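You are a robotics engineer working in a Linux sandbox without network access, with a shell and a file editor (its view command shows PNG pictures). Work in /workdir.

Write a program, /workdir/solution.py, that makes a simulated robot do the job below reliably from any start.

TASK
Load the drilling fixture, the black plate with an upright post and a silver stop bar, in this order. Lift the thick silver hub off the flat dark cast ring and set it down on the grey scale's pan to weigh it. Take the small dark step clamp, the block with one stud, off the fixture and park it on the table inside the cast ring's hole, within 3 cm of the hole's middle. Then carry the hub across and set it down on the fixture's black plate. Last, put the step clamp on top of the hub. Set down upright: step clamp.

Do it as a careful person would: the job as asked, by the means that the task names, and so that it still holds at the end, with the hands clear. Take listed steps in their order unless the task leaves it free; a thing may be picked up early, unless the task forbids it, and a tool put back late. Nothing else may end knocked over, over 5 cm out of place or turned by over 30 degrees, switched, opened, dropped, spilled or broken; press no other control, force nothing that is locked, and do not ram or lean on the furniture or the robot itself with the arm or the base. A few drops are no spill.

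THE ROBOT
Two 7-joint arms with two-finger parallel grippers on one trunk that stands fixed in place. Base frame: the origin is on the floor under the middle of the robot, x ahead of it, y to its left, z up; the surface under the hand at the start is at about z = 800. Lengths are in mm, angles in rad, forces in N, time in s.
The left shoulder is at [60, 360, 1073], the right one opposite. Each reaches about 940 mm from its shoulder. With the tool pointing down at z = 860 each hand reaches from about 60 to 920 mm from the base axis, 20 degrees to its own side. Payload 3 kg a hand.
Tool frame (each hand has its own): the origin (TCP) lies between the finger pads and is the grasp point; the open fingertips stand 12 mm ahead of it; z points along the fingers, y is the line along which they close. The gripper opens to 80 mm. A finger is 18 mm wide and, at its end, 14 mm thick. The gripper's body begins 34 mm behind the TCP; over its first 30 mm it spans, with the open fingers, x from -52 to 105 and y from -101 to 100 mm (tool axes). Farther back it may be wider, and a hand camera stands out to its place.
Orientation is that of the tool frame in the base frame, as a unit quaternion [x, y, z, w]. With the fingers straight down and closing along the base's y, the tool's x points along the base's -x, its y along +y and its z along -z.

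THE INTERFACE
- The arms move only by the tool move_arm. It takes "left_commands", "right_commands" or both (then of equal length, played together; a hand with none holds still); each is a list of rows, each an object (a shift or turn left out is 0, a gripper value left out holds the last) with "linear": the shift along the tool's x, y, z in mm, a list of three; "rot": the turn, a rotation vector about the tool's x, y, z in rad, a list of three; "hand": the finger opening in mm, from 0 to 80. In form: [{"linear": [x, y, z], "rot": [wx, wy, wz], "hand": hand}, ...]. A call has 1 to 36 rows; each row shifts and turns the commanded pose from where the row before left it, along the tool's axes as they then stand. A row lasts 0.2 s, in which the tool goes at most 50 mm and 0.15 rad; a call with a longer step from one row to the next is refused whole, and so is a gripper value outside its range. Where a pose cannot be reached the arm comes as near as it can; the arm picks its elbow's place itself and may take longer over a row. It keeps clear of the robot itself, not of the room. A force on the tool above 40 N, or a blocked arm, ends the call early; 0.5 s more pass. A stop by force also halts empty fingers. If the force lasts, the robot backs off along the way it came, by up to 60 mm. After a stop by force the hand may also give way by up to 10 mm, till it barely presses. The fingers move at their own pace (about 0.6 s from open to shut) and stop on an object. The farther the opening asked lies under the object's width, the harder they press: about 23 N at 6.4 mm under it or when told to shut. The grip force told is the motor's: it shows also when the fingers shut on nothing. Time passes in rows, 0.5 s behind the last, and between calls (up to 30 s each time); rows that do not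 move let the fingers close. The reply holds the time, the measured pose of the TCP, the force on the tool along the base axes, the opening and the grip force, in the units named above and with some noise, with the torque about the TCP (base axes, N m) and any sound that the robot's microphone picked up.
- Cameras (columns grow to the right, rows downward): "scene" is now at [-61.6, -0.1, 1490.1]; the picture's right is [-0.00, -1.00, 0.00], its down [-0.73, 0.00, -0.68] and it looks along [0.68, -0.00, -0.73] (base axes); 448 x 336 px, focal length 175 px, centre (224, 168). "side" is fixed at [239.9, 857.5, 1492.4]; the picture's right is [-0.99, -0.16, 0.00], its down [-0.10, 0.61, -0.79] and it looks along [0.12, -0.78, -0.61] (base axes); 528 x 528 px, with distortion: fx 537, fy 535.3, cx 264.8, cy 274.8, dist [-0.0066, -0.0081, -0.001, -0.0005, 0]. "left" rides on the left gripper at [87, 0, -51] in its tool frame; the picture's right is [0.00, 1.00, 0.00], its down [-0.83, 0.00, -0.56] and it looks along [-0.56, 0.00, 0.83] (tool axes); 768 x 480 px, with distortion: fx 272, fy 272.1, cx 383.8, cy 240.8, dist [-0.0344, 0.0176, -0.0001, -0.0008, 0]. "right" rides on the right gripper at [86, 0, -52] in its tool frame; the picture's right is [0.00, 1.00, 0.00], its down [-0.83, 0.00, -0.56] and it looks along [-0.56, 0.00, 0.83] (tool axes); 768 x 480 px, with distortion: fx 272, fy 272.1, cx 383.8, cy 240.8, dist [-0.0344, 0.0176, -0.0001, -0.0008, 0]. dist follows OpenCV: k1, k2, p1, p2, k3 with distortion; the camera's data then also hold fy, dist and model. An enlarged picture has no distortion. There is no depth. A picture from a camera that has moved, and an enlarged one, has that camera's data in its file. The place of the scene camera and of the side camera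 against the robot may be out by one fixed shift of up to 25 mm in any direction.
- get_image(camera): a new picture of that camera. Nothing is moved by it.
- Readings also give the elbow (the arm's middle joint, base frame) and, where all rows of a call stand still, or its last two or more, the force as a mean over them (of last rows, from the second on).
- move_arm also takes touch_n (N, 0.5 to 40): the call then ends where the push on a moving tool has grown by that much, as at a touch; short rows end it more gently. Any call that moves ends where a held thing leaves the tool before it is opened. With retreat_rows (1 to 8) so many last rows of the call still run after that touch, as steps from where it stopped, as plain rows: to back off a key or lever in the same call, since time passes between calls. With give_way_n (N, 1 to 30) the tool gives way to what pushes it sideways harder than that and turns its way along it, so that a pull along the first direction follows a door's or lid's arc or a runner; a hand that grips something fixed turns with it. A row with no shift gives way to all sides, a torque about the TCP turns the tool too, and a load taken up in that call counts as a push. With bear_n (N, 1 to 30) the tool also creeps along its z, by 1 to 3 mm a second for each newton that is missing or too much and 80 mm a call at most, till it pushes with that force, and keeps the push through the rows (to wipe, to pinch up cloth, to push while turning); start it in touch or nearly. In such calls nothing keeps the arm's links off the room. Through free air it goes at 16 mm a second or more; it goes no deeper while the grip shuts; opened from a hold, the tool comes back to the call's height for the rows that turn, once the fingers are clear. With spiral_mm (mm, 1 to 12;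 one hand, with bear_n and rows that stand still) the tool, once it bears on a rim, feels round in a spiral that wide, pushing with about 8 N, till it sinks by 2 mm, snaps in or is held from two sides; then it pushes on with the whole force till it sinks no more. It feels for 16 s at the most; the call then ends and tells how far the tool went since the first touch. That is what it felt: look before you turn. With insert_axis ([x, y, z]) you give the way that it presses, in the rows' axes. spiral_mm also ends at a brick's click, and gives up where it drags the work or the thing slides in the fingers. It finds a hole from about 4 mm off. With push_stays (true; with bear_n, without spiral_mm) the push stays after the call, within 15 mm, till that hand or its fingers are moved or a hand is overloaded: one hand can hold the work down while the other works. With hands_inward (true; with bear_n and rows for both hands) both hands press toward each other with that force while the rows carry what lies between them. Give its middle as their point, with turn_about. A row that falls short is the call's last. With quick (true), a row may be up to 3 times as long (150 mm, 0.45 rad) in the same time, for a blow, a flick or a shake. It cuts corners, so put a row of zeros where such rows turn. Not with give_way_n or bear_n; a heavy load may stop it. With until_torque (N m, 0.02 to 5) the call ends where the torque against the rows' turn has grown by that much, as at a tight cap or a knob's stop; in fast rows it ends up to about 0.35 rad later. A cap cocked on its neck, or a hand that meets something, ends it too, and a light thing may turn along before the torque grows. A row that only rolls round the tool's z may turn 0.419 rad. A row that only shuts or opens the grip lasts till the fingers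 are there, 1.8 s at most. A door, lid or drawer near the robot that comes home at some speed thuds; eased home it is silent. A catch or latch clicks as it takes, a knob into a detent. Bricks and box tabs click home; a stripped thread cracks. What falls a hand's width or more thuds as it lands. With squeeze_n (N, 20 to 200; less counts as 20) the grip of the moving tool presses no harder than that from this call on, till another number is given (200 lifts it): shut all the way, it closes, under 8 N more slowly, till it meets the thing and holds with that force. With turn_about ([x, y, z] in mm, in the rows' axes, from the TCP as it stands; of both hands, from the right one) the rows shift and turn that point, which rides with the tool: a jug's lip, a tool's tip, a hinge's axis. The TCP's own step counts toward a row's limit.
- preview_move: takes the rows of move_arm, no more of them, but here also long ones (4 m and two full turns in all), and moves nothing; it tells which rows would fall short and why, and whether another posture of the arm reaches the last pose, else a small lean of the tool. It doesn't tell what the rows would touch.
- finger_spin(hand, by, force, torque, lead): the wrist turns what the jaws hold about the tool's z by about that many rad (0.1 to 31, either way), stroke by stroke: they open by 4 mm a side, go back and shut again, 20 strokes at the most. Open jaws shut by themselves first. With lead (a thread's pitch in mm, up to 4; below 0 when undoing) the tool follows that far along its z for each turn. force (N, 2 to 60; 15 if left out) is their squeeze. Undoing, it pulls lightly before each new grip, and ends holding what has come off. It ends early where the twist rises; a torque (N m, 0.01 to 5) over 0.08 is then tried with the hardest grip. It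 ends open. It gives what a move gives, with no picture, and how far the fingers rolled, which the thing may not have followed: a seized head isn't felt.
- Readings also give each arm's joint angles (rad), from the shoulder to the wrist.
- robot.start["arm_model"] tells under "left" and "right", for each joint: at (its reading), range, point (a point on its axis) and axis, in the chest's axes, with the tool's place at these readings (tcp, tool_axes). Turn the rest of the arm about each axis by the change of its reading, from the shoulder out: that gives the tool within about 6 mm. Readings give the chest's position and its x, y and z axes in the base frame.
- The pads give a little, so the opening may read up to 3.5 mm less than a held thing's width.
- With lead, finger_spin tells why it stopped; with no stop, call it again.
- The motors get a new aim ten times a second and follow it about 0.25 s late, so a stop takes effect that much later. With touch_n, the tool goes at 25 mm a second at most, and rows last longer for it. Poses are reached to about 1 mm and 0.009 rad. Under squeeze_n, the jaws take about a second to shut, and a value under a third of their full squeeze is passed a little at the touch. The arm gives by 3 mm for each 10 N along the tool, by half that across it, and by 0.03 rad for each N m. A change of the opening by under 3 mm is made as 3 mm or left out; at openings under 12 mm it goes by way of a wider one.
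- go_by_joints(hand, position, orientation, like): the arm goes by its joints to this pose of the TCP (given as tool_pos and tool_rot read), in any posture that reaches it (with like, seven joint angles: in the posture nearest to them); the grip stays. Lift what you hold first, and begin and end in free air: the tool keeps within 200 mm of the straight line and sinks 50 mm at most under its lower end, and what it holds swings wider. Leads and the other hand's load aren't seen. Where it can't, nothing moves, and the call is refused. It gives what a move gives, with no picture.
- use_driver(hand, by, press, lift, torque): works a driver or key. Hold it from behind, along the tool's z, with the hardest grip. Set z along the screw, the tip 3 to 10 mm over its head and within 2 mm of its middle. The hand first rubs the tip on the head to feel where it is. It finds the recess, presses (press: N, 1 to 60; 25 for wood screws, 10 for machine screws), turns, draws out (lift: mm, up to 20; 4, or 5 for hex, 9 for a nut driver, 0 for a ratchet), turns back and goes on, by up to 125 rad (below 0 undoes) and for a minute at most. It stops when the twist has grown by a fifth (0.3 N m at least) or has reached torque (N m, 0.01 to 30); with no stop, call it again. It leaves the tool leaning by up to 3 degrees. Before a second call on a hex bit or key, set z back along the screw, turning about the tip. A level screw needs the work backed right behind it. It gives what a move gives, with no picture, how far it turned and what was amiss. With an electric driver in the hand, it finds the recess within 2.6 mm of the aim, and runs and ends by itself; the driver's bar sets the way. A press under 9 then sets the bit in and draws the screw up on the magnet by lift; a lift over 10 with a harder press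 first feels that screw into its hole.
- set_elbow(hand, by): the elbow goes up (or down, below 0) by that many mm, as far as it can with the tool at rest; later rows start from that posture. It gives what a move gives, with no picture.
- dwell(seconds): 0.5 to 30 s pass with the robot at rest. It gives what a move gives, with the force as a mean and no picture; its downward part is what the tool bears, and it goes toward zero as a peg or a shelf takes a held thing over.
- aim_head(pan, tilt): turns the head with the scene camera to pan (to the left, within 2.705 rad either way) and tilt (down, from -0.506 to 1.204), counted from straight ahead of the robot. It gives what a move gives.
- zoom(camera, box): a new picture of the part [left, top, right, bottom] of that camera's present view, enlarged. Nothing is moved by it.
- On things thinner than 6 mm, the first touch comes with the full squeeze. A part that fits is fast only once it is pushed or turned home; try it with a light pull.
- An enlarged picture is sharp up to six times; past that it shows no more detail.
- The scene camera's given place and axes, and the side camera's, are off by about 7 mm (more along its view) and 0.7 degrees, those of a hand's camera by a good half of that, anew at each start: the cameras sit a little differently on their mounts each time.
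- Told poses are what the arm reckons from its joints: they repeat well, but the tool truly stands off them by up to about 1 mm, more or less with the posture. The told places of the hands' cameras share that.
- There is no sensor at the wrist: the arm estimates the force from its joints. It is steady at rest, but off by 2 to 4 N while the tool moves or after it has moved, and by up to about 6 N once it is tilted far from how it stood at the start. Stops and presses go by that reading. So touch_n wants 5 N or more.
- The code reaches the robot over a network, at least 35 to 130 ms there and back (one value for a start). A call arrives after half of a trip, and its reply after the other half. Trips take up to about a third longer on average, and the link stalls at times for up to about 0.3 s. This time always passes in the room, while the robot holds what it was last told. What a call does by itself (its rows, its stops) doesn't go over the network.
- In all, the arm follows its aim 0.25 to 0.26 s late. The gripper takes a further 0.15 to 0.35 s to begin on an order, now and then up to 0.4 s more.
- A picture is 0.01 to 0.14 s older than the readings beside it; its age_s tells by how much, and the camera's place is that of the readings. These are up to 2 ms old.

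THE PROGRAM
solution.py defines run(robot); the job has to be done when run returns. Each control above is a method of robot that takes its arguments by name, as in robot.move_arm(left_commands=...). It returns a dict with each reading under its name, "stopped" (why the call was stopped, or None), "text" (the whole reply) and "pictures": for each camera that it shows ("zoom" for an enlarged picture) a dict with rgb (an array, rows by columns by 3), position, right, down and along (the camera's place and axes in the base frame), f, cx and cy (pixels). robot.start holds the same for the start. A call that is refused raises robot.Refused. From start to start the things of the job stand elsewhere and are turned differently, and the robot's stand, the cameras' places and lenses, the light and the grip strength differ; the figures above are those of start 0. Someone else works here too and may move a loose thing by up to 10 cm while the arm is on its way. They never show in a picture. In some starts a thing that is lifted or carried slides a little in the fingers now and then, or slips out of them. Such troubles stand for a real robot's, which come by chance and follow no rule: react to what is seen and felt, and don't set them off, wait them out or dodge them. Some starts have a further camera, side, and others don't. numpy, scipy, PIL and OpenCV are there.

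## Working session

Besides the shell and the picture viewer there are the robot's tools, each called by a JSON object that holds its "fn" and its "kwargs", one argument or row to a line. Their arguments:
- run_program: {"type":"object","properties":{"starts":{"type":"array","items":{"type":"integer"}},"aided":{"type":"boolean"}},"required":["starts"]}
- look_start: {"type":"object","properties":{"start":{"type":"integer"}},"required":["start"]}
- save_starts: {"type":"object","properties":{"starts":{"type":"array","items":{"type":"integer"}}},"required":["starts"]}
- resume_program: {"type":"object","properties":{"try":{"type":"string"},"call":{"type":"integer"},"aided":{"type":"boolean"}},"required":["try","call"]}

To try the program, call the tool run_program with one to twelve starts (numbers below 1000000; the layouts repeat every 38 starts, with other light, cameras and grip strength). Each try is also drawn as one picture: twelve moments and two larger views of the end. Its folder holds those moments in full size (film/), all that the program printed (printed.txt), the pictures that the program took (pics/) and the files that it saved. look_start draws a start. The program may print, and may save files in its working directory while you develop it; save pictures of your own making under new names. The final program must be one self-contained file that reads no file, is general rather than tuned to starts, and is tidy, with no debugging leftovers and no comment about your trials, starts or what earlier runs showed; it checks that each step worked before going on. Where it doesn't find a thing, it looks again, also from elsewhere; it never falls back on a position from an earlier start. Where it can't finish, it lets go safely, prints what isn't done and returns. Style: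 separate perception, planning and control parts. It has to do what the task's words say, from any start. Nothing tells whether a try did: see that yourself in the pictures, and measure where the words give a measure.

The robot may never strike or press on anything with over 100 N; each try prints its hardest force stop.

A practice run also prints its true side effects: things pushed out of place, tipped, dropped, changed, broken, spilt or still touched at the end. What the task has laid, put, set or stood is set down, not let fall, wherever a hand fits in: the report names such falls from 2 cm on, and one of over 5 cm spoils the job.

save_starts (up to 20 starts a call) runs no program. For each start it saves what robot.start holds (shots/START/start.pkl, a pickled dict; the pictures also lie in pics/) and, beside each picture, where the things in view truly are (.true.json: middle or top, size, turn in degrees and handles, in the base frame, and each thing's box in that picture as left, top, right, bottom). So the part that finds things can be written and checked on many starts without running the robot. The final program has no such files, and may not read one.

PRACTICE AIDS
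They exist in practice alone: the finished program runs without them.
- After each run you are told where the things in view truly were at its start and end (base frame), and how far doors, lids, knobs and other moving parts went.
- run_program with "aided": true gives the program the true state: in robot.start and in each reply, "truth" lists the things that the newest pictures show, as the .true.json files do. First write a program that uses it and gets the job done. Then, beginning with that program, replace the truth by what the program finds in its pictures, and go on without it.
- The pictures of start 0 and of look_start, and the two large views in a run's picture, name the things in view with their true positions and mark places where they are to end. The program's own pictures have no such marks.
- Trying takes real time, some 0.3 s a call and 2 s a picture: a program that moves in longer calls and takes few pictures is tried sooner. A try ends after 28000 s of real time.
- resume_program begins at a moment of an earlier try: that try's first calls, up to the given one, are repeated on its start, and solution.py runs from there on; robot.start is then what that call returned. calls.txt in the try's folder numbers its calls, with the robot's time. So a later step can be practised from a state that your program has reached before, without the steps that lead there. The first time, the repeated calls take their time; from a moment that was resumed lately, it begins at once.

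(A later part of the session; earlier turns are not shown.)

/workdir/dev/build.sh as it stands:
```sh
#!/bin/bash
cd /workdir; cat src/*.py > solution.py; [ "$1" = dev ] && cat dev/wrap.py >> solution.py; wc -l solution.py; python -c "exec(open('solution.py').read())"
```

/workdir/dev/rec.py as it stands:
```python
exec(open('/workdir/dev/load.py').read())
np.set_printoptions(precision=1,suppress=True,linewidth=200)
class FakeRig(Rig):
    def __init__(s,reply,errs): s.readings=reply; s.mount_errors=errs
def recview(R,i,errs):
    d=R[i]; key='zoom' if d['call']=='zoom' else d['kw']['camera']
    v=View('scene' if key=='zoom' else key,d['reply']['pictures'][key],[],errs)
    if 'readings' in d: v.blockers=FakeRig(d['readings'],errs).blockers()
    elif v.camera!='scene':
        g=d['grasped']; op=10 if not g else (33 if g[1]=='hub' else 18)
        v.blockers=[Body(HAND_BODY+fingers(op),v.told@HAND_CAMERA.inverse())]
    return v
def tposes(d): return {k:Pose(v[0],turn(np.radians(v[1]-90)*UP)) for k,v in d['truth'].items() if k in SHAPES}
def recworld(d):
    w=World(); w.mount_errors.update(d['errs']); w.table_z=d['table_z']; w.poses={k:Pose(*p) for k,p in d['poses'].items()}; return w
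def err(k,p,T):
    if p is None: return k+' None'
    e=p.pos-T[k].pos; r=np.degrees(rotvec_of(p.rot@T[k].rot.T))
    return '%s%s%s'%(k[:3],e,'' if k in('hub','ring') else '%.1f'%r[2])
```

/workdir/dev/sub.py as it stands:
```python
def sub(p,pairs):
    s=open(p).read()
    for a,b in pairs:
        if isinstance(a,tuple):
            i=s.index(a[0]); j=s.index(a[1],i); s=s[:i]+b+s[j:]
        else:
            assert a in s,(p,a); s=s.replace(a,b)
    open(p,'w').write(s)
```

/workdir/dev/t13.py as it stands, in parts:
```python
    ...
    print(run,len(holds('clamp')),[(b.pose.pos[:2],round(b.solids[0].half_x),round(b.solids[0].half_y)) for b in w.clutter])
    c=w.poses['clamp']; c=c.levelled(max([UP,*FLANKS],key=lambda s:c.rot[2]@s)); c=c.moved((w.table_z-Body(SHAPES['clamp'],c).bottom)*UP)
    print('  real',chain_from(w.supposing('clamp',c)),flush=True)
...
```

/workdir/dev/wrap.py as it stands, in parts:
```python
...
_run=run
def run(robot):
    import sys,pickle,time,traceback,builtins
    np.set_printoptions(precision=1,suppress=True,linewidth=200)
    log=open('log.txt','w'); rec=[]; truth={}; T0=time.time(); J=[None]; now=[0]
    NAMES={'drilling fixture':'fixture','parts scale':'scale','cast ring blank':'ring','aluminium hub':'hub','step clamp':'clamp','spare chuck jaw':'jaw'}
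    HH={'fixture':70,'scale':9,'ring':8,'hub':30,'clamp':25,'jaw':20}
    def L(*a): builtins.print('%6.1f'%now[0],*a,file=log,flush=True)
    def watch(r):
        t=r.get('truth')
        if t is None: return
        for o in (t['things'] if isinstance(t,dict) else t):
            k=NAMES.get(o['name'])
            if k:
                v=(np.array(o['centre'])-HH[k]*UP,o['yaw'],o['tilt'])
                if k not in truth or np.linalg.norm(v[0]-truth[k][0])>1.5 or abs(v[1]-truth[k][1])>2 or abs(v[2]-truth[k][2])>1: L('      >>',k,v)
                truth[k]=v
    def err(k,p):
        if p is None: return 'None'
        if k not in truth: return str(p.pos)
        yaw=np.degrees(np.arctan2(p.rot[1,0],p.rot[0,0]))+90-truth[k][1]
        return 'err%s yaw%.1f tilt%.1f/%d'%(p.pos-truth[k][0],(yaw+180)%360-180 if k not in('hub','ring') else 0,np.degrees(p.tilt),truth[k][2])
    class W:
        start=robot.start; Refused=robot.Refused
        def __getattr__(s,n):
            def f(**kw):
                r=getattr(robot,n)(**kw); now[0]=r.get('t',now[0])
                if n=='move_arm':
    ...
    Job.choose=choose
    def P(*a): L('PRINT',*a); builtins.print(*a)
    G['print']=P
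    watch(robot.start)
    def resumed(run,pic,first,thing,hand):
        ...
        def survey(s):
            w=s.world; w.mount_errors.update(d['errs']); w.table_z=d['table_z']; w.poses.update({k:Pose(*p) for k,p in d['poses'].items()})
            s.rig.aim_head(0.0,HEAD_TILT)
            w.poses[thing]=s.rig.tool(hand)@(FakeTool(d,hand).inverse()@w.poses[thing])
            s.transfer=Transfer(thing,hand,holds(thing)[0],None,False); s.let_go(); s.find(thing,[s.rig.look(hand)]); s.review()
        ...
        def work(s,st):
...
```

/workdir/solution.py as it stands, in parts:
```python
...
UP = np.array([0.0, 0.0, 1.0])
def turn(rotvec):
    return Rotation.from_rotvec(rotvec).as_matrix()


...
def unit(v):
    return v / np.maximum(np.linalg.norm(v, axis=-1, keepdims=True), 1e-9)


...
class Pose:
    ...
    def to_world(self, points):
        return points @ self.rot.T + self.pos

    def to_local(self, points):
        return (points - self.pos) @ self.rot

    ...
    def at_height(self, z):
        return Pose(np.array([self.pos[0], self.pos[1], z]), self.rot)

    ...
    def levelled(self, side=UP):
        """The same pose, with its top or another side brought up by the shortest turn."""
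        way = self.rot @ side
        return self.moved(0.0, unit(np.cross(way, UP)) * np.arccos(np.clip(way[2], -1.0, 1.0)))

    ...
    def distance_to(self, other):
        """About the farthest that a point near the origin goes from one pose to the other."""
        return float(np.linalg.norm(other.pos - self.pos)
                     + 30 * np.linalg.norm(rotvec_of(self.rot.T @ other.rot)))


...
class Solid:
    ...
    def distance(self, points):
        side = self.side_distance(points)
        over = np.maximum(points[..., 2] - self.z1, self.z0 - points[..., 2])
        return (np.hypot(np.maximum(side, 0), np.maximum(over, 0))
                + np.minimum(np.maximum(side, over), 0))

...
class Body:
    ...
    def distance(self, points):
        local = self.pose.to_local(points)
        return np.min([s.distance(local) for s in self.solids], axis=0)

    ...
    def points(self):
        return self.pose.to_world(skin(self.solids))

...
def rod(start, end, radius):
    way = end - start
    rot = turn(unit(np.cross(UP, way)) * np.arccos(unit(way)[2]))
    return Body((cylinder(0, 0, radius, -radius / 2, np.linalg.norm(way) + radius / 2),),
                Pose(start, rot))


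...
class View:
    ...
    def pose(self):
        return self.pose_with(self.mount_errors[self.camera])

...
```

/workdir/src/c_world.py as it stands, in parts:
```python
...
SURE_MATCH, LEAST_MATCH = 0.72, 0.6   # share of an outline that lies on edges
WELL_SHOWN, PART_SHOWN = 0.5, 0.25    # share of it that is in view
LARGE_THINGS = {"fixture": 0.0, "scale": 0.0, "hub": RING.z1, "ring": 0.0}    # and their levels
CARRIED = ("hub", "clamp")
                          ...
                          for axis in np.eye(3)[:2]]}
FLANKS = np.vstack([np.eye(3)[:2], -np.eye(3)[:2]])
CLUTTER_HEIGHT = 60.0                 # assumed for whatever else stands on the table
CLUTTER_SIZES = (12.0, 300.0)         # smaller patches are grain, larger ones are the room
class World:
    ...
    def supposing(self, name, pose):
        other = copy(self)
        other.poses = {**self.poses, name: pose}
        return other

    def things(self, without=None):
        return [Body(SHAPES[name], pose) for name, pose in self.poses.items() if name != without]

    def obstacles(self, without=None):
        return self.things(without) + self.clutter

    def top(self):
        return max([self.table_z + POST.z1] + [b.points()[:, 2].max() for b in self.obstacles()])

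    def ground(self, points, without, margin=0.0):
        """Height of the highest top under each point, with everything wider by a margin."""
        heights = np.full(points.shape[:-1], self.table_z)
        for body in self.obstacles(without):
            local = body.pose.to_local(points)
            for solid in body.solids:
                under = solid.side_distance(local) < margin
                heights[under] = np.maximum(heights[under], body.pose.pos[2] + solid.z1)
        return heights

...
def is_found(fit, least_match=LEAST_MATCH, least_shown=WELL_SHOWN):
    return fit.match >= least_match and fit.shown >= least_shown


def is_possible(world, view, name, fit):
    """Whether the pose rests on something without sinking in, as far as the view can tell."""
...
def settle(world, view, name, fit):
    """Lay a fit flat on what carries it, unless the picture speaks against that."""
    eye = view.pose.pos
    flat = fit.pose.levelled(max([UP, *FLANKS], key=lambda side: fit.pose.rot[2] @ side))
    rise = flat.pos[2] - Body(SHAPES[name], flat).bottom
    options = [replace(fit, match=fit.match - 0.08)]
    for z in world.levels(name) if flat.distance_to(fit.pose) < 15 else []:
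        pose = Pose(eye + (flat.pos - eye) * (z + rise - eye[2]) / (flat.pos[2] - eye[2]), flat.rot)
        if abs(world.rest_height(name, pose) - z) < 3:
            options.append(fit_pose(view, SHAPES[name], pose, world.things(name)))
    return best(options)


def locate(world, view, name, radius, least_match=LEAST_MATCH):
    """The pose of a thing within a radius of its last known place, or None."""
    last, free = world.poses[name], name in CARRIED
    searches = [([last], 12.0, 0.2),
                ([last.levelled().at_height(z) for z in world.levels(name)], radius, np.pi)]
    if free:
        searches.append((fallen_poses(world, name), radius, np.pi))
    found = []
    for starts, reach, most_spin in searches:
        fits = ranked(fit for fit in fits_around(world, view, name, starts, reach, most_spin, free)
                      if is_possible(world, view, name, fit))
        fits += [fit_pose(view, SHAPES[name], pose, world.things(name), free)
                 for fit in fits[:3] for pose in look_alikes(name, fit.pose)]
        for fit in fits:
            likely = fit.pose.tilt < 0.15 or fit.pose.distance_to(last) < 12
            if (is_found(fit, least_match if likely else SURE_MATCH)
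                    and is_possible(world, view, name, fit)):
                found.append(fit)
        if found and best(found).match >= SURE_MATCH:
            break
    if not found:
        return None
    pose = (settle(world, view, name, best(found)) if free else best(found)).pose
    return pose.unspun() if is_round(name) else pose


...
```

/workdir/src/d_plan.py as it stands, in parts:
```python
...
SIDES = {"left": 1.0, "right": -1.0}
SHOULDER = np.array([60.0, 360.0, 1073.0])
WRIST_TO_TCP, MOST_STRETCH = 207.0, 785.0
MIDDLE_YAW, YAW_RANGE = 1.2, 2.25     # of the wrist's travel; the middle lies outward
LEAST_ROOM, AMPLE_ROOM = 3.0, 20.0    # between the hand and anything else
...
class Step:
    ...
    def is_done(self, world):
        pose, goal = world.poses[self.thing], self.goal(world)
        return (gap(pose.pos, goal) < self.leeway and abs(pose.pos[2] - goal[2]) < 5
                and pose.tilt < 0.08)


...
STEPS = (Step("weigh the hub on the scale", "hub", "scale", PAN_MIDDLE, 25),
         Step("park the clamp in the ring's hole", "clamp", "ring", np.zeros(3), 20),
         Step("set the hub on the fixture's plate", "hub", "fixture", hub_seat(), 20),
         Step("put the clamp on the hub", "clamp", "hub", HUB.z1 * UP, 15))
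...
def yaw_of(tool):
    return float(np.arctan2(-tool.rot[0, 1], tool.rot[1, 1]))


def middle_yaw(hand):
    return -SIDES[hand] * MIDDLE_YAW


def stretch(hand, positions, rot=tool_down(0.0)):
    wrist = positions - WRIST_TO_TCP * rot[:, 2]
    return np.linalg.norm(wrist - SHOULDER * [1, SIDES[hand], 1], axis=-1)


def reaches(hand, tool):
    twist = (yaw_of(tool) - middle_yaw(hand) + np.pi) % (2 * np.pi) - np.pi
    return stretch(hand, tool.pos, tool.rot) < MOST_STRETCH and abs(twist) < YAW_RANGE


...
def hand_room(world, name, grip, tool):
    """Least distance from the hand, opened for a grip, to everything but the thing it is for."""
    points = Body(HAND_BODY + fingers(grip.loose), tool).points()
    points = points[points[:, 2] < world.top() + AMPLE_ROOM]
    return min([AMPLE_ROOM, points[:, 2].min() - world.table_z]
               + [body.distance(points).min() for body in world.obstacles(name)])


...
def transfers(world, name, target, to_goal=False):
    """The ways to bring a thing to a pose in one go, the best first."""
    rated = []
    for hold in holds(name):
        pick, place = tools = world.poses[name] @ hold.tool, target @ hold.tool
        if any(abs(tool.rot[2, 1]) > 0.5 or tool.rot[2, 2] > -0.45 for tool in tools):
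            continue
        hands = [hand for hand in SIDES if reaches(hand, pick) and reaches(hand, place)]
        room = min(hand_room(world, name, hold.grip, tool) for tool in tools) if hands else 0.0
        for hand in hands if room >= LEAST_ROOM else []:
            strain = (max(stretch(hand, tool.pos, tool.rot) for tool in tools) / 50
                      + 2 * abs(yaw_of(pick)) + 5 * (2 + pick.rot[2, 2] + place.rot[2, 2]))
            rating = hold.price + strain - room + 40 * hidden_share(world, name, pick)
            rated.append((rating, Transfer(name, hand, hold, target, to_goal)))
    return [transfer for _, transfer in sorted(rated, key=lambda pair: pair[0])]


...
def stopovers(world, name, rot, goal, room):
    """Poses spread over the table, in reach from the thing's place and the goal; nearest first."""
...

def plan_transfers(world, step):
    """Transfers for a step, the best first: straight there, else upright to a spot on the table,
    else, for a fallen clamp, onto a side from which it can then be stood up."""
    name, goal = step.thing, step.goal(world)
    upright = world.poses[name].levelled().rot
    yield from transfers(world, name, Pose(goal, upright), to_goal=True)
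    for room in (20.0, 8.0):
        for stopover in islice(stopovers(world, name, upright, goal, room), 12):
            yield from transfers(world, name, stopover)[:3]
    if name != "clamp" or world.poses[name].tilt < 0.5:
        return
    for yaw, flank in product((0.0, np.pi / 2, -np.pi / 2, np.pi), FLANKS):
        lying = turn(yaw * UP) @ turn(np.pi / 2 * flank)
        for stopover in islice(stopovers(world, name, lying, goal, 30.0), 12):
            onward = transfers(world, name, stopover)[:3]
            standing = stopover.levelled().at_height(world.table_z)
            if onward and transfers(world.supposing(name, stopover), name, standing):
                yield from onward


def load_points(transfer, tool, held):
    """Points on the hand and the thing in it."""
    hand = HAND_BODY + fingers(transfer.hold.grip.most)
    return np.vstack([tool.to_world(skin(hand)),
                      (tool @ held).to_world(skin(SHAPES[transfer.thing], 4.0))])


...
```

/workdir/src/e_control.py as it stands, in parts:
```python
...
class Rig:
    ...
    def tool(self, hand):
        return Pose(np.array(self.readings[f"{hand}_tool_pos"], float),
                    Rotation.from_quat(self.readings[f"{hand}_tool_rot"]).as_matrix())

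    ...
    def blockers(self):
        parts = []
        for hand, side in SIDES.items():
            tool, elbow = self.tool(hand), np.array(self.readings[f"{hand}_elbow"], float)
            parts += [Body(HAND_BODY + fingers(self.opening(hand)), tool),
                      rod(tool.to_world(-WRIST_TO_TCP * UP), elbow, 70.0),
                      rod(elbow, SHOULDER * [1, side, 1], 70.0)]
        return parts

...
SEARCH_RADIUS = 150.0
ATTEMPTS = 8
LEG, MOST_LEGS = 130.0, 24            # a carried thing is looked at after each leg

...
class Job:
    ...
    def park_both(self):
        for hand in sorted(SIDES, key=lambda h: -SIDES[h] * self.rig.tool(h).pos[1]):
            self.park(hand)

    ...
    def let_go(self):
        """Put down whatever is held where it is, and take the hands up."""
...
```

```bash
cd /workdir; cat > /tmp/p2.py <<'EOF'
exec(open('/workdir/dev/sub.py').read())
sub('src/c_world.py',[
('WELL_SHOWN, PART_SHOWN = 0.5, 0.25    # share of it that is in view\n','MOSTLY_SHOWN, WELL_SHOWN, PART_SHOWN = 0.7, 0.5, 0.25    # share of it that is in view\n'),
('''        for fit in fits:
            likely = fit.pose.tilt < 0.15 or fit.pose.distance_to(last) < 12
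            if (is_found(fit, least_match if likely else SURE_MATCH)
                    and is_possible(world, view, name, fit)):
                found.append(fit)
''','''        for fit in fits:
            likely = fit.pose.tilt < 0.15 or fit.pose.distance_to(last) < 12
            bar = (least_match, WELL_SHOWN) if likely else (SURE_MATCH, MOSTLY_SHOWN)
            if is_found(fit, *bar) and is_possible(world, view, name, fit):
                found.append(fit)
'''),
('FLANKS = np.vstack([np.eye(3)[:2], -np.eye(3)[:2]])\n',''),
('''    eye = view.pose.pos
    flat = fit.pose.levelled(max([UP, *FLANKS], key=lambda side: fit.pose.rot[2] @ side))
''','''    eye, sides = view.pose.pos, [*np.eye(3), *-np.eye(3)[:2]]
    flat = fit.pose.levelled(max(sides, key=lambda side: fit.pose.rot[2] @ side))
'''),
])
sub('src/d_plan.py',[
('''SHOULDER = np.array([60.0, 360.0, 1073.0])
WRIST_TO_TCP, MOST_STRETCH = 207.0, 785.0
''','''SHOULDERS = {hand: np.array([60.0, side * 360.0, 1073.0]) for hand, side in SIDES.items()}
WRIST_TO_TCP, WRIST_OFFSET = 207.0, 88.0
ARM_RADIUS, MOST_STRETCH = 70.0, 785.0
'''),
('SHOULDER * [1, SIDES[hand], 1]','SHOULDERS[hand]'),
('''def reaches(hand, tool):
    twist = (yaw_of(tool) - middle_yaw(hand) + np.pi) % (2 * np.pi) - np.pi
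    return stretch(hand, tool.pos, tool.rot) < MOST_STRETCH and abs(twist) < YAW_RANGE
''','''def reaches(world, hand, tool):
    """Whether the arm gets there, with its forearm clear of the table and the things."""
    twist = (yaw_of(tool) - middle_yaw(hand) + np.pi) % (2 * np.pi) - np.pi
    if stretch(hand, tool.pos, tool.rot) > MOST_STRETCH or abs(twist) > YAW_RANGE:
        return False
    inward = unit(tool.to_local(SHOULDERS[hand]) * [1, 1, 0])
    arm = np.linspace(tool.to_world(WRIST_OFFSET * inward - WRIST_TO_TCP * UP), SHOULDERS[hand])
    return world.room_round(arm) > ARM_RADIUS + 10
'''),
('''    points = points[points[:, 2] < world.top() + AMPLE_ROOM]
    return min([AMPLE_ROOM, points[:, 2].min() - world.table_z]
               + [body.distance(points).min() for body in world.obstacles(name)])
''','''    return min(world.room_round(points[points[:, 2] < world.top() + AMPLE_ROOM], name), AMPLE_ROOM)
'''),
('if reaches(hand, pick) and reaches(hand, place)]','if all(reaches(world, hand, tool) for tool in tools)]'),
(('def plan_transfers(','def load_points'),'''def plan_transfers(world, step):
    """Transfers for a step, the best first: straight there, else upright to a spot on the table,
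    else, for a fallen clamp, onto a flank from which it can then be stood up."""
    name, goal = step.thing, step.goal(world)
    upright, fallen = world.poses[name].levelled().rot, world.poses[name].tilt > 0.6
    if not fallen:
        yield from transfers(world, name, Pose(goal, upright), to_goal=True)
    for room in (20.0, 8.0):
        for stopover in islice(stopovers(world, name, upright, goal, room), 12):
            yield from transfers(world, name, stopover)[:3]
    if not fallen:
        return
    for yaw, roll in product((0.0, np.pi / 2, -np.pi / 2, np.pi), (np.pi / 2, -np.pi / 2)):
        lying = turn(yaw * UP) @ turn([0.0, roll, 0.0])
        for stopover in islice(stopovers(world, name, lying, goal, 30.0), 12):
            onward = transfers(world, name, stopover)[:3]
            standing = stopover.levelled().at_height(world.table_z)
            if onward and transfers(world.supposing(name, stopover), name, standing):
                yield from onward


'''),
])
sub('src/c_world.py',[
('''    def ground(self''','''    def room_round(self, points, without=None):
        """Least distance from some points to the table and to all that stands on it."""
        return min([points[:, 2].min() - self.table_z]
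                   + [body.distance(points).min() for body in self.obstacles(without)])

    def ground(self'''),
])
sub('src/e_control.py',[
('''        for hand, side in SIDES.items():
            tool, elbow''','''        for hand, shoulder in SHOULDERS.items():
            tool, elbow'''),
('''elbow, 70.0),
                      rod(elbow, SHOULDER * [1, side, 1], 70.0)]''','''elbow, ARM_RADIUS),
                      rod(elbow, shoulder, ARM_RADIUS)]'''),
])
sub('dev/t13.py',[('[UP,*FLANKS]','[*np.eye(3),*-np.eye(3)[:2]]')])
EOF
python /tmp/p2.py; dev/build.sh dev; grep -n "SHOULDER\b" solution.py
(timeout 550 python dev/t13.py 1 "((45,40),(44,54))" 4 > /tmp/o1 2>&1 &); timeout 550 python dev/t13.py 2 "((46,52),(47,52))" 4 > /tmp/o2 2>&1; sleep 15; cat /tmp/o1 /tmp/o2
```

```text
1605 solution.py
45 557 [(array([ 787.8, -184.6]), 26, 61)]
  real r/stud yaw 1.6>1.6 lean -0.5>1.0 room 4 tilt0 1s | r/stud yaw 0.3>0.3 lean 0.3>0.3 room 20 tilt0 GOAL 2s
   [167.4 -28.1] [ 0.2 -1. ] r/faces yaw 0.2>3.1 lean 0.5>0.5 room 17 tilt90 5s | r/stud yaw 1.6>1.6 lean 0.9>-0.7 room 5 tilt0 0s | r/stud yaw 1.6>1.6 lean 0.0>0.0 room 20 tilt0 GOAL 1s
   [ -50.5 -169.3] [-1.  -0.1] r/stud yaw 0.1>0.1 lean -0.5>1.0 room 5 tilt0 0s | r/stud yaw 0.1>0.1 lean 0.3>0.3 room 20 tilt0 GOAL 2s
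   [168.3 -82.7] [-0.8 -0.7] r/faces yaw 2.3>1.6 lean 0.3>0.3 room 7 tilt90 4s | r/stud yaw 3.1>3.1 lean 0.9>-0.7 room 5 tilt0 0s | r/stud yaw -0.0>-0.0 lean 0.0>0.0 room 20 tilt0 GOAL 1s
   [117.3  45.3] [1.  0.2] l/stud yaw -3.0>-3.0 lean -0.5>1.0 room 5 tilt0 0s | r/stud yaw -0.1>-0.1 lean -0.0>-0.0 room 20 tilt0 GOAL 1s
44 557 [(array([582.3, 583.5]), 155, 56), (array([782.6, 174.5]), 60, 25), (array([909.3, 743.9]), 99, 55), (array([874. , 692.6]), 23, 38)]
  real l/stud yaw -1.5>-1.5 lean 0.9>-0.7 room 5 tilt0 0s | l/stud yaw -1.5>-1.5 lean -0.0>-0.0 room 20 tilt0 GOAL 3s
   [170.6  20.9] [-0.2  1. ] l/faces yaw 0.2>-0.0 lean 0.3>0.3 room 17 tilt90 10s | l/stud yaw -1.6>-1.6 lean -0.5>1.0 room 5 tilt0 0s | l/stud yaw -1.6>-1.6 lean 0.0>0.0 room 20 tilt0 GOAL 1s
   [143.9   5.9] [0.9 0.5] l/stud yaw -2.6>-2.6 lean -0.5>1.0 room 5 tilt0 2s | r/stud yaw 0.3>0.3 lean -0.0>0.0 room 20 tilt0 GOAL 1s
   [174.3  42.7] [ 0.7 -0.7] l/faces yaw -2.3>-0.0 lean 0.3>0.3 room 18 tilt90 12s | l/stud yaw -1.6>-1.6 lean -0.5>1.0 room 5 tilt0 0s | l/stud yaw -1.6>-1.6 lean 0.0>0.0 room 20 tilt0 GOAL 1s
   [184.6 -32.1] [-0.2  1. ] l/faces yaw 0.2>-0.0 lean 0.3>0.3 room 16 tilt90 11s | l/stud yaw -1.6>-1.6 lean -0.5>1.0 room 5 tilt0 0s | l/stud yaw -1.6>-1.6 lean 0.0>0.0 room 20 tilt0 GOAL 2s
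46 557 [(array([843.5,  12.8]), 24, 60)]
  real l/stud yaw -2.2>-2.2 lean -0.5>1.0 room 5 tilt0 2s | r/stud yaw 1.5>1.5 lean 0.0>0.0 room 20 tilt0 GOAL 2s
   [160.2 -92.7] [0.4 0.9] r/faces yaw -0.4>1.6 lean 0.3>0.3 room 14 tilt90 4s | r/stud yaw 3.1>3.1 lean 0.9>-0.7 room 5 tilt0 0s | r/stud yaw -0.0>-0.0 lean 0.0>0.0 room 20 tilt0 GOAL 2s
   [136.6  62.9] [-0.3 -0.9] NONE 8s
   [182.3 -54.3] [0.6 0.8] l/stud yaw -2.2>-1.6 lean -0.3>-0.3 room 5 tilt90 6s | l/stud yaw -1.6>-1.6 lean -0.5>1.0 room 5 tilt0 0s | l/stud yaw -1.6>-1.6 lean 0.0>0.0 room 20 tilt0 GOAL 1s
   [158.8  22.6] [0.4 0.9] l/faces yaw -0.4>-0.0 lean 0.3>0.3 room 18 tilt90 5s | l/stud yaw -1.6>-1.6 lean -0.5>1.0 room 5 tilt0 0s | l/stud yaw -1.6>-1.6 lean 0.0>0.0 room 20 tilt0 GOAL 1s
47 557 [(array([779.6,  71.4]), 24, 68)]
  real r/stud yaw -0.6>3.1 lean 0.2>0.2 room 3 tilt90 4s | r/stud yaw 3.1>3.1 lean 0.9>-0.7 room 5 tilt0 0s | r/stud yaw -0.0>-0.0 lean 0.0>0.0 room 20 tilt0 GOAL 2s
   [ -94.7 -114.1] [-1.   0.3] r/stud yaw 2.9>2.9 lean 0.9>-0.7 room 5 tilt0 0s | l/stud yaw -0.3>-0.3 lean 0.3>0.3 room 20 tilt0 GOAL 1s
   [150.9 -78.6] [-1.   0.2] NONE 12s
   [-82.6 -89.5] [-1.  -0.1] l/stud yaw -3.1>-3.1 lean 0.9>-0.7 room 5 tilt0 1s | r/stud yaw 0.1>0.1 lean 0.3>0.3 room 20 tilt0 GOAL 1s
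   [138.1 -74.5] [ 0.8 -0.5] NONE 14s
```

```bash
cd /workdir; sed -i 's/tool.rot\[2, 2\] > -0.45/tool.rot[2, 2] > -0.6/' src/d_plan.py
(timeout 550 python dev/t13.py 1 "((45,40),(44,54))" 4 > /tmp/o1 2>&1 &); timeout 550 python dev/t13.py 2 "((46,52),(47,52))" 4 > /tmp/o2 2>&1; sleep 15; cat /tmp/o1 /tmp/o2 | cut -c1-220
```

```text
45 557 [(array([ 787.8, -184.6]), 26, 61)]
  real NONE 6s
   [167.4 -28.1] [ 0.2 -1. ] r/faces yaw 0.2>3.1 lean 0.5>0.5 room 17 tilt90 5s | r/stud yaw 1.6>1.6 lean 0.9>-0.7 room 5 tilt0 0s | r/stud yaw 1.6>1.6 lean 0.0>0.0 room 20 tilt0 GOAL 2s
   [ -50.5 -169.3] [-1.  -0.1] r/stud yaw -3.0>-3.0 lean 0.9>-0.7 room 5 tilt0 1s | r/stud yaw 0.1>0.1 lean 0.3>0.3 room 20 tilt0 GOAL 2s
   [168.3 -82.7] [-0.8 -0.7] r/faces yaw 2.3>1.6 lean 0.3>0.3 room 7 tilt90 4s | r/stud yaw 3.1>3.1 lean 0.9>-0.7 room 5 tilt0 0s | r/stud yaw -0.0>-0.0 lean 0.0>0.0 room 20 tilt0 GOAL 2s
   [117.3  45.3] [1.  0.2] r/stud yaw 0.2>3.1 lean 0.9>0.9 room 5 tilt90 12s | r/stud yaw 3.1>3.1 lean 0.9>-0.7 room 5 tilt0 0s | r/stud yaw -0.0>-0.0 lean 0.3>0.3 room 20 tilt0 GOAL 1s
44 557 [(array([582.3, 583.5]), 155, 56), (array([782.6, 174.5]), 60, 25), (array([909.3, 743.9]), 99, 55), (array([874. , 692.6]), 23, 38)]
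  real l/stud yaw -1.5>-1.5 lean 0.9>-0.7 room 5 tilt0 0s | l/stud yaw -1.5>-1.5 lean -0.0>-0.0 room 20 tilt0 GOAL 3s
   [170.6  20.9] [-0.2  1. ] l/faces yaw 0.2>-3.1 lean 0.3>0.3 room 17 tilt90 10s | l/stud yaw -1.6>-1.6 lean 0.9>-0.7 room 5 tilt0 0s | l/stud yaw -1.6>-1.6 lean 0.0>0.0 room 20 tilt0 GOAL 2s
   [143.9   5.9] [0.9 0.5] l/stud yaw 0.5>3.1 lean 0.5>0.5 room 5 tilt90 7s | r/stud yaw 3.1>3.1 lean 0.9>-0.7 room 5 tilt0 0s | l/stud yaw -0.0>-0.0 lean 0.0>0.0 room 20 tilt0 GOAL 2s
   [174.3  42.7] [ 0.7 -0.7] NONE 17s
   [184.6 -32.1] [-0.2  1. ] NONE 11s
46 557 [(array([843.5,  12.8]), 24, 60)]
  real r/stud yaw 0.9>1.6 lean 0.3>0.3 room 5 tilt90 5s | r/stud yaw 1.6>1.6 lean 0.9>-0.7 room 5 tilt0 0s | r/stud yaw 1.6>1.6 lean 0.0>0.0 room 20 tilt0 GOAL 1s
   [160.2 -92.7] [0.4 0.9] r/faces yaw -0.4>1.6 lean 0.3>0.3 room 14 tilt90 4s | r/stud yaw 3.1>3.1 lean 0.9>-0.7 room 5 tilt0 0s | r/stud yaw -0.0>-0.0 lean 0.0>0.0 room 20 tilt0 GOAL 2s
   [136.6  62.9] [-0.3 -0.9] NONE 8s
   [182.3 -54.3] [0.6 0.8] l/stud yaw 0.9>3.1 lean 0.3>0.3 room 5 tilt90 8s | r/stud yaw 3.1>3.1 lean 0.9>-0.7 room 5 tilt0 0s | r/stud yaw -0.0>-0.0 lean 0.3>0.3 room 20 tilt0 GOAL 1s
   [158.8  22.6] [0.4 0.9] l/stud yaw -1.9>-0.0 lean -0.3>-0.3 room 5 tilt90 6s | r/stud yaw 3.1>3.1 lean 0.9>-0.7 room 5 tilt0 0s | r/stud yaw -0.0>-0.0 lean 0.3>0.3 room 20 tilt0 GOAL 2s
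47 557 [(array([779.6,  71.4]), 24, 68)]
  real r/stud yaw -0.6>3.1 lean 0.2>0.2 room 3 tilt90 4s | r/stud yaw 3.1>3.1 lean 0.9>-0.7 room 5 tilt0 0s | r/stud yaw -0.0>-0.0 lean 0.0>0.0 room 20 tilt0 GOAL 2s
   [ -94.7 -114.1] [-1.   0.3] r/stud yaw 2.9>2.9 lean 0.9>-0.7 room 5 tilt0 0s | l/stud yaw -0.3>-0.3 lean 0.3>0.3 room 20 tilt0 GOAL 1s
   [150.9 -78.6] [-1.   0.2] NONE 14s
   [-82.6 -89.5] [-1.  -0.1] l/stud yaw -3.1>-3.1 lean 0.9>-0.7 room 5 tilt0 1s | r/stud yaw 0.1>0.1 lean 0.3>0.3 room 20 tilt0 GOAL 2s
   [138.1 -74.5] [ 0.8 -0.5] NONE 13s
```

```bash
cd /workdir; cat > /tmp/p3.py <<'EOF'
exec(open('/workdir/dev/sub.py').read())
s=open('src/e_control.py').read()
i=s.index('def run(robot):')
s=s[:i]+'''def run(robot):
    job, todo = Job(robot), list(STEPS)
    try:
        job.survey()
        for _ in range(ROUNDS):
            while todo:
                job.work(todo[0])
                print("done:", todo.pop(0).words)
            if all(step.is_done(job.world) for step in STEPS[2:]):
                return
            todo = list(STEPS[1:])    # the hub has left its seat: clear it and load it again
    except Exception as reason:       # whatever went wrong, nothing is left hanging in a hand
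        print("giving up:", reason)
        with suppress(Mishap, robot.Refused):
            job.let_go()
            job.park_both()
    for step in todo:
        print("not done:", step.words)
'''
s=s.replace('ATTEMPTS = 8\n','ATTEMPTS, ROUNDS = 8, 2               # at one step, and at the loading as a whole\n')
open('src/e_control.py','w').write(s)
sub('dev/wrap.py',[("def P(*a): L('PRINT',*a); builtins.print(*a)","def P(*a):\n        L('PRINT',*a); builtins.print(*a)\n        if a[0]=='giving up:': L(traceback.format_exc())")])
EOF
python /tmp/p3.py; dev/build.sh dev; awk 'length>100{print FILENAME": "FNR}' src/*.py
```

```text
1610 solution.py
```

{"fn": "run_program", "kwargs": {
  "starts": [55,68,81,54,56,57,58,59,60,61,62,63],
  "aided": true
}}

```text
start 55: the program ran to its end; ended at 293 s after 138 calls; force stops 0; side effects: none; picture: runs/018_start55/film.png
truly, at the start (base frame, mm): aluminium hub middle [650.0, -240.0, 846.0], turned 90.0 degrees; parts scale pan top [602.0, 220.0, 818.0], turned 90.0 degrees; step clamp middle [550.0, -40.0, 850.0], turned 90.0 degrees; long wooden table top [700.0, 75.0, 800.0], turned 90.0 degrees; drilling fixture middle [540.0, -10.0, 870.0], turned 90.0 degrees; parts scale middle [620.0, 220.0, 809.0], turned 90.0 degrees; parts scale tare button middle [706.0, 275.0, 819.0], slid to -0.0 (shut 0.0, open 2.0); spare chuck jaw middle [850.0, -10.0, 820.0], turned 90.0 degrees; cast ring blank middle [650.0, -240.0, 808.0], turned 90.0 degrees
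truly, at the end (base frame, mm): aluminium hub middle [564.0, -29.0, 855.0], turned 90.0 degrees; parts scale pan top [602.0, 220.0, 818.0], turned 90.0 degrees; step clamp middle [565.0, -29.0, 910.0], turned 90.0 degrees; long wooden table top [700.0, 75.0, 800.0], turned 90.0 degrees; drilling fixture middle [540.0, -10.0, 870.0], turned 90.0 degrees
truly, parts that move: parts scale tare button slides from 0 (shut) to 2 (open) mm: -0 at the start, -0 to -0 on the way, -0 at the end
done: weigh the hub on the scale
done: park the clamp in the ring's hole
done: set the hub on the fixture's plate
put the clamp on the hub: the clamp slipped out of the fingers
done: put the clamp on the hub
sim 293s real 440s cpu 57s pics 52

start 68: the program ran to its end; ended at 284 s after 123 calls; force stops 0; side effects: none; picture: runs/018_start68/film.png
truly, at the start (base frame, mm): aluminium hub middle [663.0, -205.0, 846.0], turned 90.0 degrees; parts scale pan top [615.0, 255.0, 818.0], turned 90.0 degrees; step clamp middle [563.0, -5.0, 850.0], turned 90.0 degrees; long wooden table top [650.0, 25.0, 800.0], turned 90.0 degrees; drilling fixture middle [553.0, 25.0, 870.0], turned 90.0 degrees; parts scale middle [633.0, 255.0, 809.0], turned 90.0 degrees; parts scale tare button middle [719.0, 310.0, 819.0], slid to -0.0 (shut 0.0, open 2.0)
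truly, at the end (base frame, mm): aluminium hub middle [576.0, 6.0, 855.0], turned 90.0 degrees; parts scale pan top [615.0, 255.0, 818.0], turned 90.0 degrees; step clamp middle [575.0, 7.0, 910.0], turned 90.0 degrees; long wooden table top [650.0, 25.0, 800.0], turned 90.0 degrees; drilling fixture middle [553.0, 25.0, 870.0], turned 90.0 degrees
truly, parts that move: parts scale tare button slides from 0 (shut) to 2 (open) mm: -0 at the start, -0 to -0 on the way, -0 at the end
done: weigh the hub on the scale
done: park the clamp in the ring's hole
done: set the hub on the fixture's plate
done: put the clamp on the hub
sim 284s real 418s cpu 54s pics 47

start 81: the program ran to its end; ended at 256 s after 125 calls; force stops 0; side effects: none; picture: runs/018_start81/film.png
truly, at the start (base frame, mm): aluminium hub middle [650.0, -237.0, 846.0], turned 90.0 degrees; parts scale pan top [602.0, 223.0, 818.0], turned 90.0 degrees; step clamp middle [550.0, -37.0, 850.0], turned 90.0 degrees; long wooden table top [700.0, 75.0, 800.0], turned 90.0 degrees; drilling fixture middle [540.0, -7.0, 870.0], turned 90.0 degrees; parts scale middle [620.0, 223.0, 809.0], turned 90.0 degrees; parts scale tare button middle [706.0, 278.0, 819.0], slid to -0.0 (shut 0.0, open 2.0); cast ring blank middle [650.0, -237.0, 808.0], turned 90.0 degrees
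truly, at the end (base frame, mm): aluminium hub middle [565.0, -25.0, 855.0], turned 90.0 degrees; parts scale pan top [602.0, 223.0, 818.0], turned 90.0 degrees; step clamp middle [565.0, -26.0, 910.0], turned 89.0 degrees; long wooden table top [700.0, 75.0, 800.0], turned 90.0 degrees; drilling fixture middle [540.0, -7.0, 870.0], turned 90.0 degrees
truly, parts that move: parts scale tare button slides from 0 (shut) to 2 (open) mm: -0 at the start, -0 to -0 on the way, -0 at the end
done: weigh the hub on the scale
done: park the clamp in the ring's hole
done: set the hub on the fixture's plate
done: put the clamp on the hub
sim 256s real 399s cpu 51s pics 48

start 54: the program ran to its end; ended at 271 s after 121 calls; force stops 0; side effects: none; picture: runs/018_start54/film.png
truly, at the start (base frame, mm): aluminium hub middle [550.0, -383.0, 846.0], turned 90.0 degrees; parts scale pan top [502.0, 77.0, 818.0], turned 90.0 degrees; step clamp middle [450.0, -183.0, 850.0], turned 90.0 degrees; long wooden table top [600.0, 25.0, 800.0], turned 90.0 degrees; drilling fixture middle [440.0, -153.0, 870.0], turned 90.0 degrees; cast ring blank middle [550.0, -383.0, 808.0], turned 90.0 degrees; parts scale middle [520.0, 77.0, 809.0], turned 90.0 degrees; parts scale tare button middle [606.0, 132.0, 819.0], slid to -0.0 (shut 0.0, open 2.0)
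truly, at the end (base frame, mm): aluminium hub middle [465.0, -171.0, 855.0], turned 90.0 degrees; parts scale pan top [502.0, 77.0, 818.0], turned 90.0 degrees; step clamp middle [465.0, -170.0, 910.0], turned 91.0 degrees; long wooden table top [600.0, 25.0, 800.0], turned 90.0 degrees; drilling fixture middle [440.0, -153.0, 870.0], turned 90.0 degrees; cast ring blank middle [550.0, -383.0, 808.0], turned 90.0 degrees
truly, parts that move: parts scale tare button slides from 0 (shut) to 2 (open) mm: -0 at the start, -0 to -0 on the way, -0 at the end
done: weigh the hub on the scale
park the clamp in the ring's hole: the clamp is not in sight
done: park the clamp in the ring's hole
done: set the hub on the fixture's plate
done: put the clamp on the hub
sim 271s real 481s cpu 95s pics 49

start 56: the program ran to its end; ended at 247 s after 107 calls; force stops 0; side effects: none; picture: runs/018_start56/film.png
truly, at the start (base frame, mm): aluminium hub middle [650.0, -403.0, 846.0], turned 90.0 degrees; parts scale pan top [602.0, 57.0, 818.0], turned 90.0 degrees; step clamp middle [550.0, -203.0, 850.0], turned 90.0 degrees; long wooden table top [700.0, 25.0, 800.0], turned 90.0 degrees; drilling fixture middle [540.0, -173.0, 870.0], turned 90.0 degrees; parts scale middle [620.0, 57.0, 809.0], turned 90.0 degrees; cast ring blank middle [650.0, -403.0, 808.0], turned 90.0 degrees; parts scale tare button middle [706.0, 112.0, 819.0], slid to -0.0 (shut 0.0, open 2.0)
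truly, at the end (base frame, mm): aluminium hub middle [565.0, -191.0, 855.0], turned 90.0 degrees; parts scale pan top [602.0, 57.0, 818.0], turned 90.0 degrees; step clamp middle [565.0, -191.0, 910.0], turned 90.0 degrees; long wooden table top [700.0, 25.0, 800.0], turned 90.0 degrees; drilling fixture middle [540.0, -173.0, 870.0], turned 90.0 degrees
truly, parts that move: parts scale tare button slides from 0 (shut) to 2 (open) mm: -0 at the start, -0 to -0 on the way, -0 at the end
done: weigh the hub on the scale
done: park the clamp in the ring's hole
done: set the hub on the fixture's plate
done: put the clamp on the hub
sim 247s real 382s cpu 52s pics 42

start 57: the program ran to its end; ended at 256 s after 122 calls; force stops 0; side effects: none; picture: runs/018_start57/film.png
truly, at the start (base frame, mm): aluminium hub middle [600.0, -214.0, 846.0], turned 90.0 degrees; parts scale pan top [552.0, 246.0, 818.0], turned 90.0 degrees; step clamp middle [500.0, -14.0, 850.0], turned 90.0 degrees; long wooden table top [650.0, -25.0, 800.0], turned 90.0 degrees; drilling fixture middle [490.0, 16.0, 870.0], turned 90.0 degrees; cast ring blank middle [600.0, -214.0, 808.0], turned 90.0 degrees; parts scale middle [570.0, 246.0, 809.0], turned 90.0 degrees; parts scale tare button middle [656.0, 301.0, 819.0], slid to -0.0 (shut 0.0, open 2.0)
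truly, at the end (base frame, mm): aluminium hub middle [515.0, -3.0, 855.0], turned 90.0 degrees; parts scale pan top [552.0, 246.0, 818.0], turned 90.0 degrees; step clamp middle [514.0, -3.0, 910.0], turned 88.0 degrees; long wooden table top [650.0, -25.0, 800.0], turned 90.0 degrees; drilling fixture middle [490.0, 16.0, 870.0], turned 90.0 degrees
truly, parts that move: parts scale tare button slides from 0 (shut) to 2 (open) mm: -0 at the start, -0 to -0 on the way, -0 at the end
done: weigh the hub on the scale
park the clamp in the ring's hole: the clamp slipped out of the fingers
done: park the clamp in the ring's hole
done: set the hub on the fixture's plate
done: put the clamp on the hub
sim 256s real 425s cpu 66s pics 47

start 58: the program ran to its end; ended at 218 s after 107 calls; force stops 0; side effects: none; picture: runs/018_start58/film.png
truly, at the start (base frame, mm): aluminium hub middle [550.0, -200.0, 846.0], turned 90.0 degrees; parts scale pan top [502.0, 260.0, 818.0], turned 90.0 degrees; step clamp middle [450.0, 0.0, 850.0], turned 90.0 degrees; long wooden table top [600.0, 75.0, 800.0], turned 90.0 degrees; drilling fixture middle [440.0, 30.0, 870.0], turned 90.0 degrees; parts scale tare button middle [606.0, 315.0, 819.0], slid to -0.0 (shut 0.0, open 2.0); parts scale middle [520.0, 260.0, 809.0], turned 90.0 degrees; cast ring blank middle [550.0, -200.0, 808.0], turned 90.0 degrees; spare chuck jaw middle [750.0, 30.0, 820.0], turned 90.0 degrees
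truly, at the end (base frame, mm): aluminium hub middle [465.0, 11.0, 855.0], turned 92.0 degrees; parts scale pan top [502.0, 260.0, 818.0], turned 90.0 degrees; step clamp middle [464.0, 12.0, 910.0], turned 89.0 degrees; long wooden table top [600.0, 75.0, 800.0], turned 90.0 degrees; drilling fixture middle [440.0, 30.0, 870.0], turned 90.0 degrees
truly, parts that move: parts scale tare button slides from 0 (shut) to 2 (open) mm: -0 at the start, -0 to -0 on the way, -0 at the end
done: weigh the hub on the scale
done: park the clamp in the ring's hole
done: set the hub on the fixture's plate
done: put the clamp on the hub
sim 218s real 368s cpu 50s pics 42

start 59: the program ran to its end; ended at 253 s after 126 calls; force stops 0; side effects: none; picture: runs/018_start59/film.png
truly, at the start (base frame, mm): aluminium hub middle [600.0, -143.0, 846.0], turned 90.0 degrees; parts scale pan top [552.0, 317.0, 818.0], turned 90.0 degrees; step clamp middle [500.0, 57.0, 850.0], turned 90.0 degrees; long wooden table top [650.0, -25.0, 800.0], turned 90.0 degrees; drilling fixture middle [490.0, 87.0, 870.0], turned 90.0 degrees; parts scale middle [570.0, 317.0, 809.0], turned 90.0 degrees; cast ring blank middle [600.0, -143.0, 808.0], turned 90.0 degrees; parts scale tare button middle [656.0, 372.0, 819.0], slid to -0.0 (shut 0.0, open 2.0); spare chuck jaw middle [800.0, 87.0, 820.0], turned 90.0 degrees
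truly, at the end (base frame, mm): aluminium hub middle [515.0, 68.0, 855.0], turned 90.0 degrees; parts scale pan top [552.0, 317.0, 818.0], turned 90.0 degrees; step clamp middle [515.0, 68.0, 910.0], turned 90.0 degrees; long wooden table top [650.0, -25.0, 800.0], turned 90.0 degrees; drilling fixture middle [490.0, 87.0, 870.0], turned 90.0 degrees
truly, parts that move: parts scale tare button slides from 0 (shut) to 2 (open) mm: -0 at the start, -0 to -0 on the way, -0 at the end
done: weigh the hub on the scale
done: park the clamp in the ring's hole
done: set the hub on the fixture's plate
done: put the clamp on the hub
sim 253s real 415s cpu 60s pics 49

start 60: the program ran to its end; ended at 232 s after 107 calls; force stops 0; side effects: none; picture: runs/018_start60/film.png
truly, at the start (base frame, mm): aluminium hub middle [550.0, -317.0, 846.0], turned 90.0 degrees; parts scale pan top [502.0, 143.0, 818.0], turned 90.0 degrees; step clamp middle [450.0, -117.0, 850.0], turned 90.0 degrees; long wooden table top [600.0, 25.0, 800.0], turned 90.0 degrees; drilling fixture middle [440.0, -87.0, 870.0], turned 90.0 degrees; spare chuck jaw middle [750.0, -87.0, 820.0], turned 90.0 degrees; cast ring blank middle [550.0, -317.0, 808.0], turned 90.0 degrees; parts scale tare button middle [606.0, 198.0, 819.0], slid to -0.0 (shut 0.0, open 2.0); parts scale middle [520.0, 143.0, 809.0], turned 90.0 degrees
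truly, at the end (base frame, mm): aluminium hub middle [467.0, -107.0, 855.0], turned 90.0 degrees; parts scale pan top [502.0, 143.0, 818.0], turned 90.0 degrees; step clamp middle [466.0, -107.0, 910.0], turned 90.0 degrees; long wooden table top [600.0, 25.0, 800.0], turned 90.0 degrees; drilling fixture middle [440.0, -87.0, 870.0], turned 90.0 degrees; cast ring blank middle [550.0, -317.0, 808.0], turned 90.0 degrees
truly, parts that move: parts scale tare button slides from 0 (shut) to 2 (open) mm: -0 at the start, -0 to -0 on the way, -0 at the end
done: weigh the hub on the scale
done: park the clamp in the ring's hole
done: set the hub on the fixture's plate
done: put the clamp on the hub
sim 232s real 383s cpu 50s pics 42

start 61: the program ran to its end; ended at 214 s after 107 calls; force stops 0; side effects: none; picture: runs/018_start61/film.png
truly, at the start (base frame, mm): aluminium hub middle [533.0, -205.0, 846.0], turned 90.0 degrees; parts scale pan top [485.0, 255.0, 818.0], turned 90.0 degrees; step clamp middle [433.0, -5.0, 850.0], turned 90.0 degrees; long wooden table top [650.0, 25.0, 800.0], turned 90.0 degrees; drilling fixture middle [423.0, 25.0, 870.0], turned 90.0 degrees; parts scale tare button middle [589.0, 310.0, 819.0], slid to -0.0 (shut 0.0, open 2.0); parts scale middle [503.0, 255.0, 809.0], turned 90.0 degrees; spare chuck jaw middle [733.0, 25.0, 820.0], turned 90.0 degrees; cast ring blank middle [533.0, -205.0, 808.0], turned 90.0 degrees
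truly, at the end (base frame, mm): aluminium hub middle [448.0, 6.0, 855.0], turned 91.0 degrees; parts scale pan top [485.0, 255.0, 818.0], turned 90.0 degrees; step clamp middle [446.0, 8.0, 910.0], turned 90.0 degrees; long wooden table top [650.0, 25.0, 800.0], turned 90.0 degrees; drilling fixture middle [423.0, 25.0, 870.0], turned 90.0 degrees
truly, parts that move: parts scale tare button slides from 0 (shut) to 2 (open) mm: -0 at the start, -0 to -0 on the way, -0 at the end
done: weigh the hub on the scale
done: park the clamp in the ring's hole
done: set the hub on the fixture's plate
done: put the clamp on the hub
sim 214s real 375s cpu 51s pics 42

start 62: the program ran to its end; ended at 220 s after 107 calls; force stops 0; side effects: none; picture: runs/018_start62/film.png
truly, at the start (base frame, mm): aluminium hub middle [650.0, -137.0, 846.0], turned 90.0 degrees; parts scale pan top [602.0, 323.0, 818.0], turned 90.0 degrees; step clamp middle [550.0, 63.0, 850.0], turned 90.0 degrees; long wooden table top [700.0, 25.0, 800.0], turned 90.0 degrees; drilling fixture middle [540.0, 93.0, 870.0], turned 90.0 degrees; parts scale middle [620.0, 323.0, 809.0], turned 90.0 degrees; parts scale tare button middle [706.0, 378.0, 819.0], slid to -0.0 (shut 0.0, open 2.0); cast ring blank middle [650.0, -137.0, 808.0], turned 90.0 degrees
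truly, at the end (base frame, mm): aluminium hub middle [565.0, 74.0, 855.0], turned 90.0 degrees; parts scale pan top [602.0, 323.0, 818.0], turned 90.0 degrees; step clamp middle [565.0, 74.0, 910.0], turned 90.0 degrees; long wooden table top [700.0, 25.0, 800.0], turned 90.0 degrees; drilling fixture middle [540.0, 93.0, 870.0], turned 90.0 degrees
truly, parts that move: parts scale tare button slides from 0 (shut) to 2 (open) mm: -0 at the start, -0 to -0 on the way, -0 at the end
done: weigh the hub on the scale
done: park the clamp in the ring's hole
done: set the hub on the fixture's plate
done: put the clamp on the hub
sim 220s real 374s cpu 50s pics 42

start 63: the program ran to its end; ended at 216 s after 107 calls; force stops 0; side effects: none; picture: runs/018_start63/film.png
truly, at the start (base frame, mm): aluminium hub middle [550.0, -262.0, 846.0], turned 90.0 degrees; parts scale pan top [502.0, 198.0, 818.0], turned 90.0 degrees; step clamp middle [450.0, -62.0, 850.0], turned 90.0 degrees; long wooden table top [600.0, 25.0, 800.0], turned 90.0 degrees; drilling fixture middle [440.0, -32.0, 870.0], turned 90.0 degrees; cast ring blank middle [550.0, -262.0, 808.0], turned 90.0 degrees; parts scale middle [520.0, 198.0, 809.0], turned 90.0 degrees
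truly, at the end (base frame, mm): aluminium hub middle [466.0, -50.0, 855.0], turned 90.0 degrees; parts scale pan top [502.0, 198.0, 818.0], turned 90.0 degrees; step clamp middle [464.0, -50.0, 910.0], turned 90.0 degrees; long wooden table top [600.0, 25.0, 800.0], turned 90.0 degrees; drilling fixture middle [440.0, -32.0, 870.0], turned 90.0 degrees
truly, parts that move: parts scale tare button slides from 0 (shut) to 2 (open) mm: -0 at the start, -0 to -0 on the way, -0 at the end
done: weigh the hub on the scale
done: park the clamp in the ring's hole
done: set the hub on the fixture's plate
done: put the clamp on the hub
sim 216s real 356s cpu 47s pics 42
```

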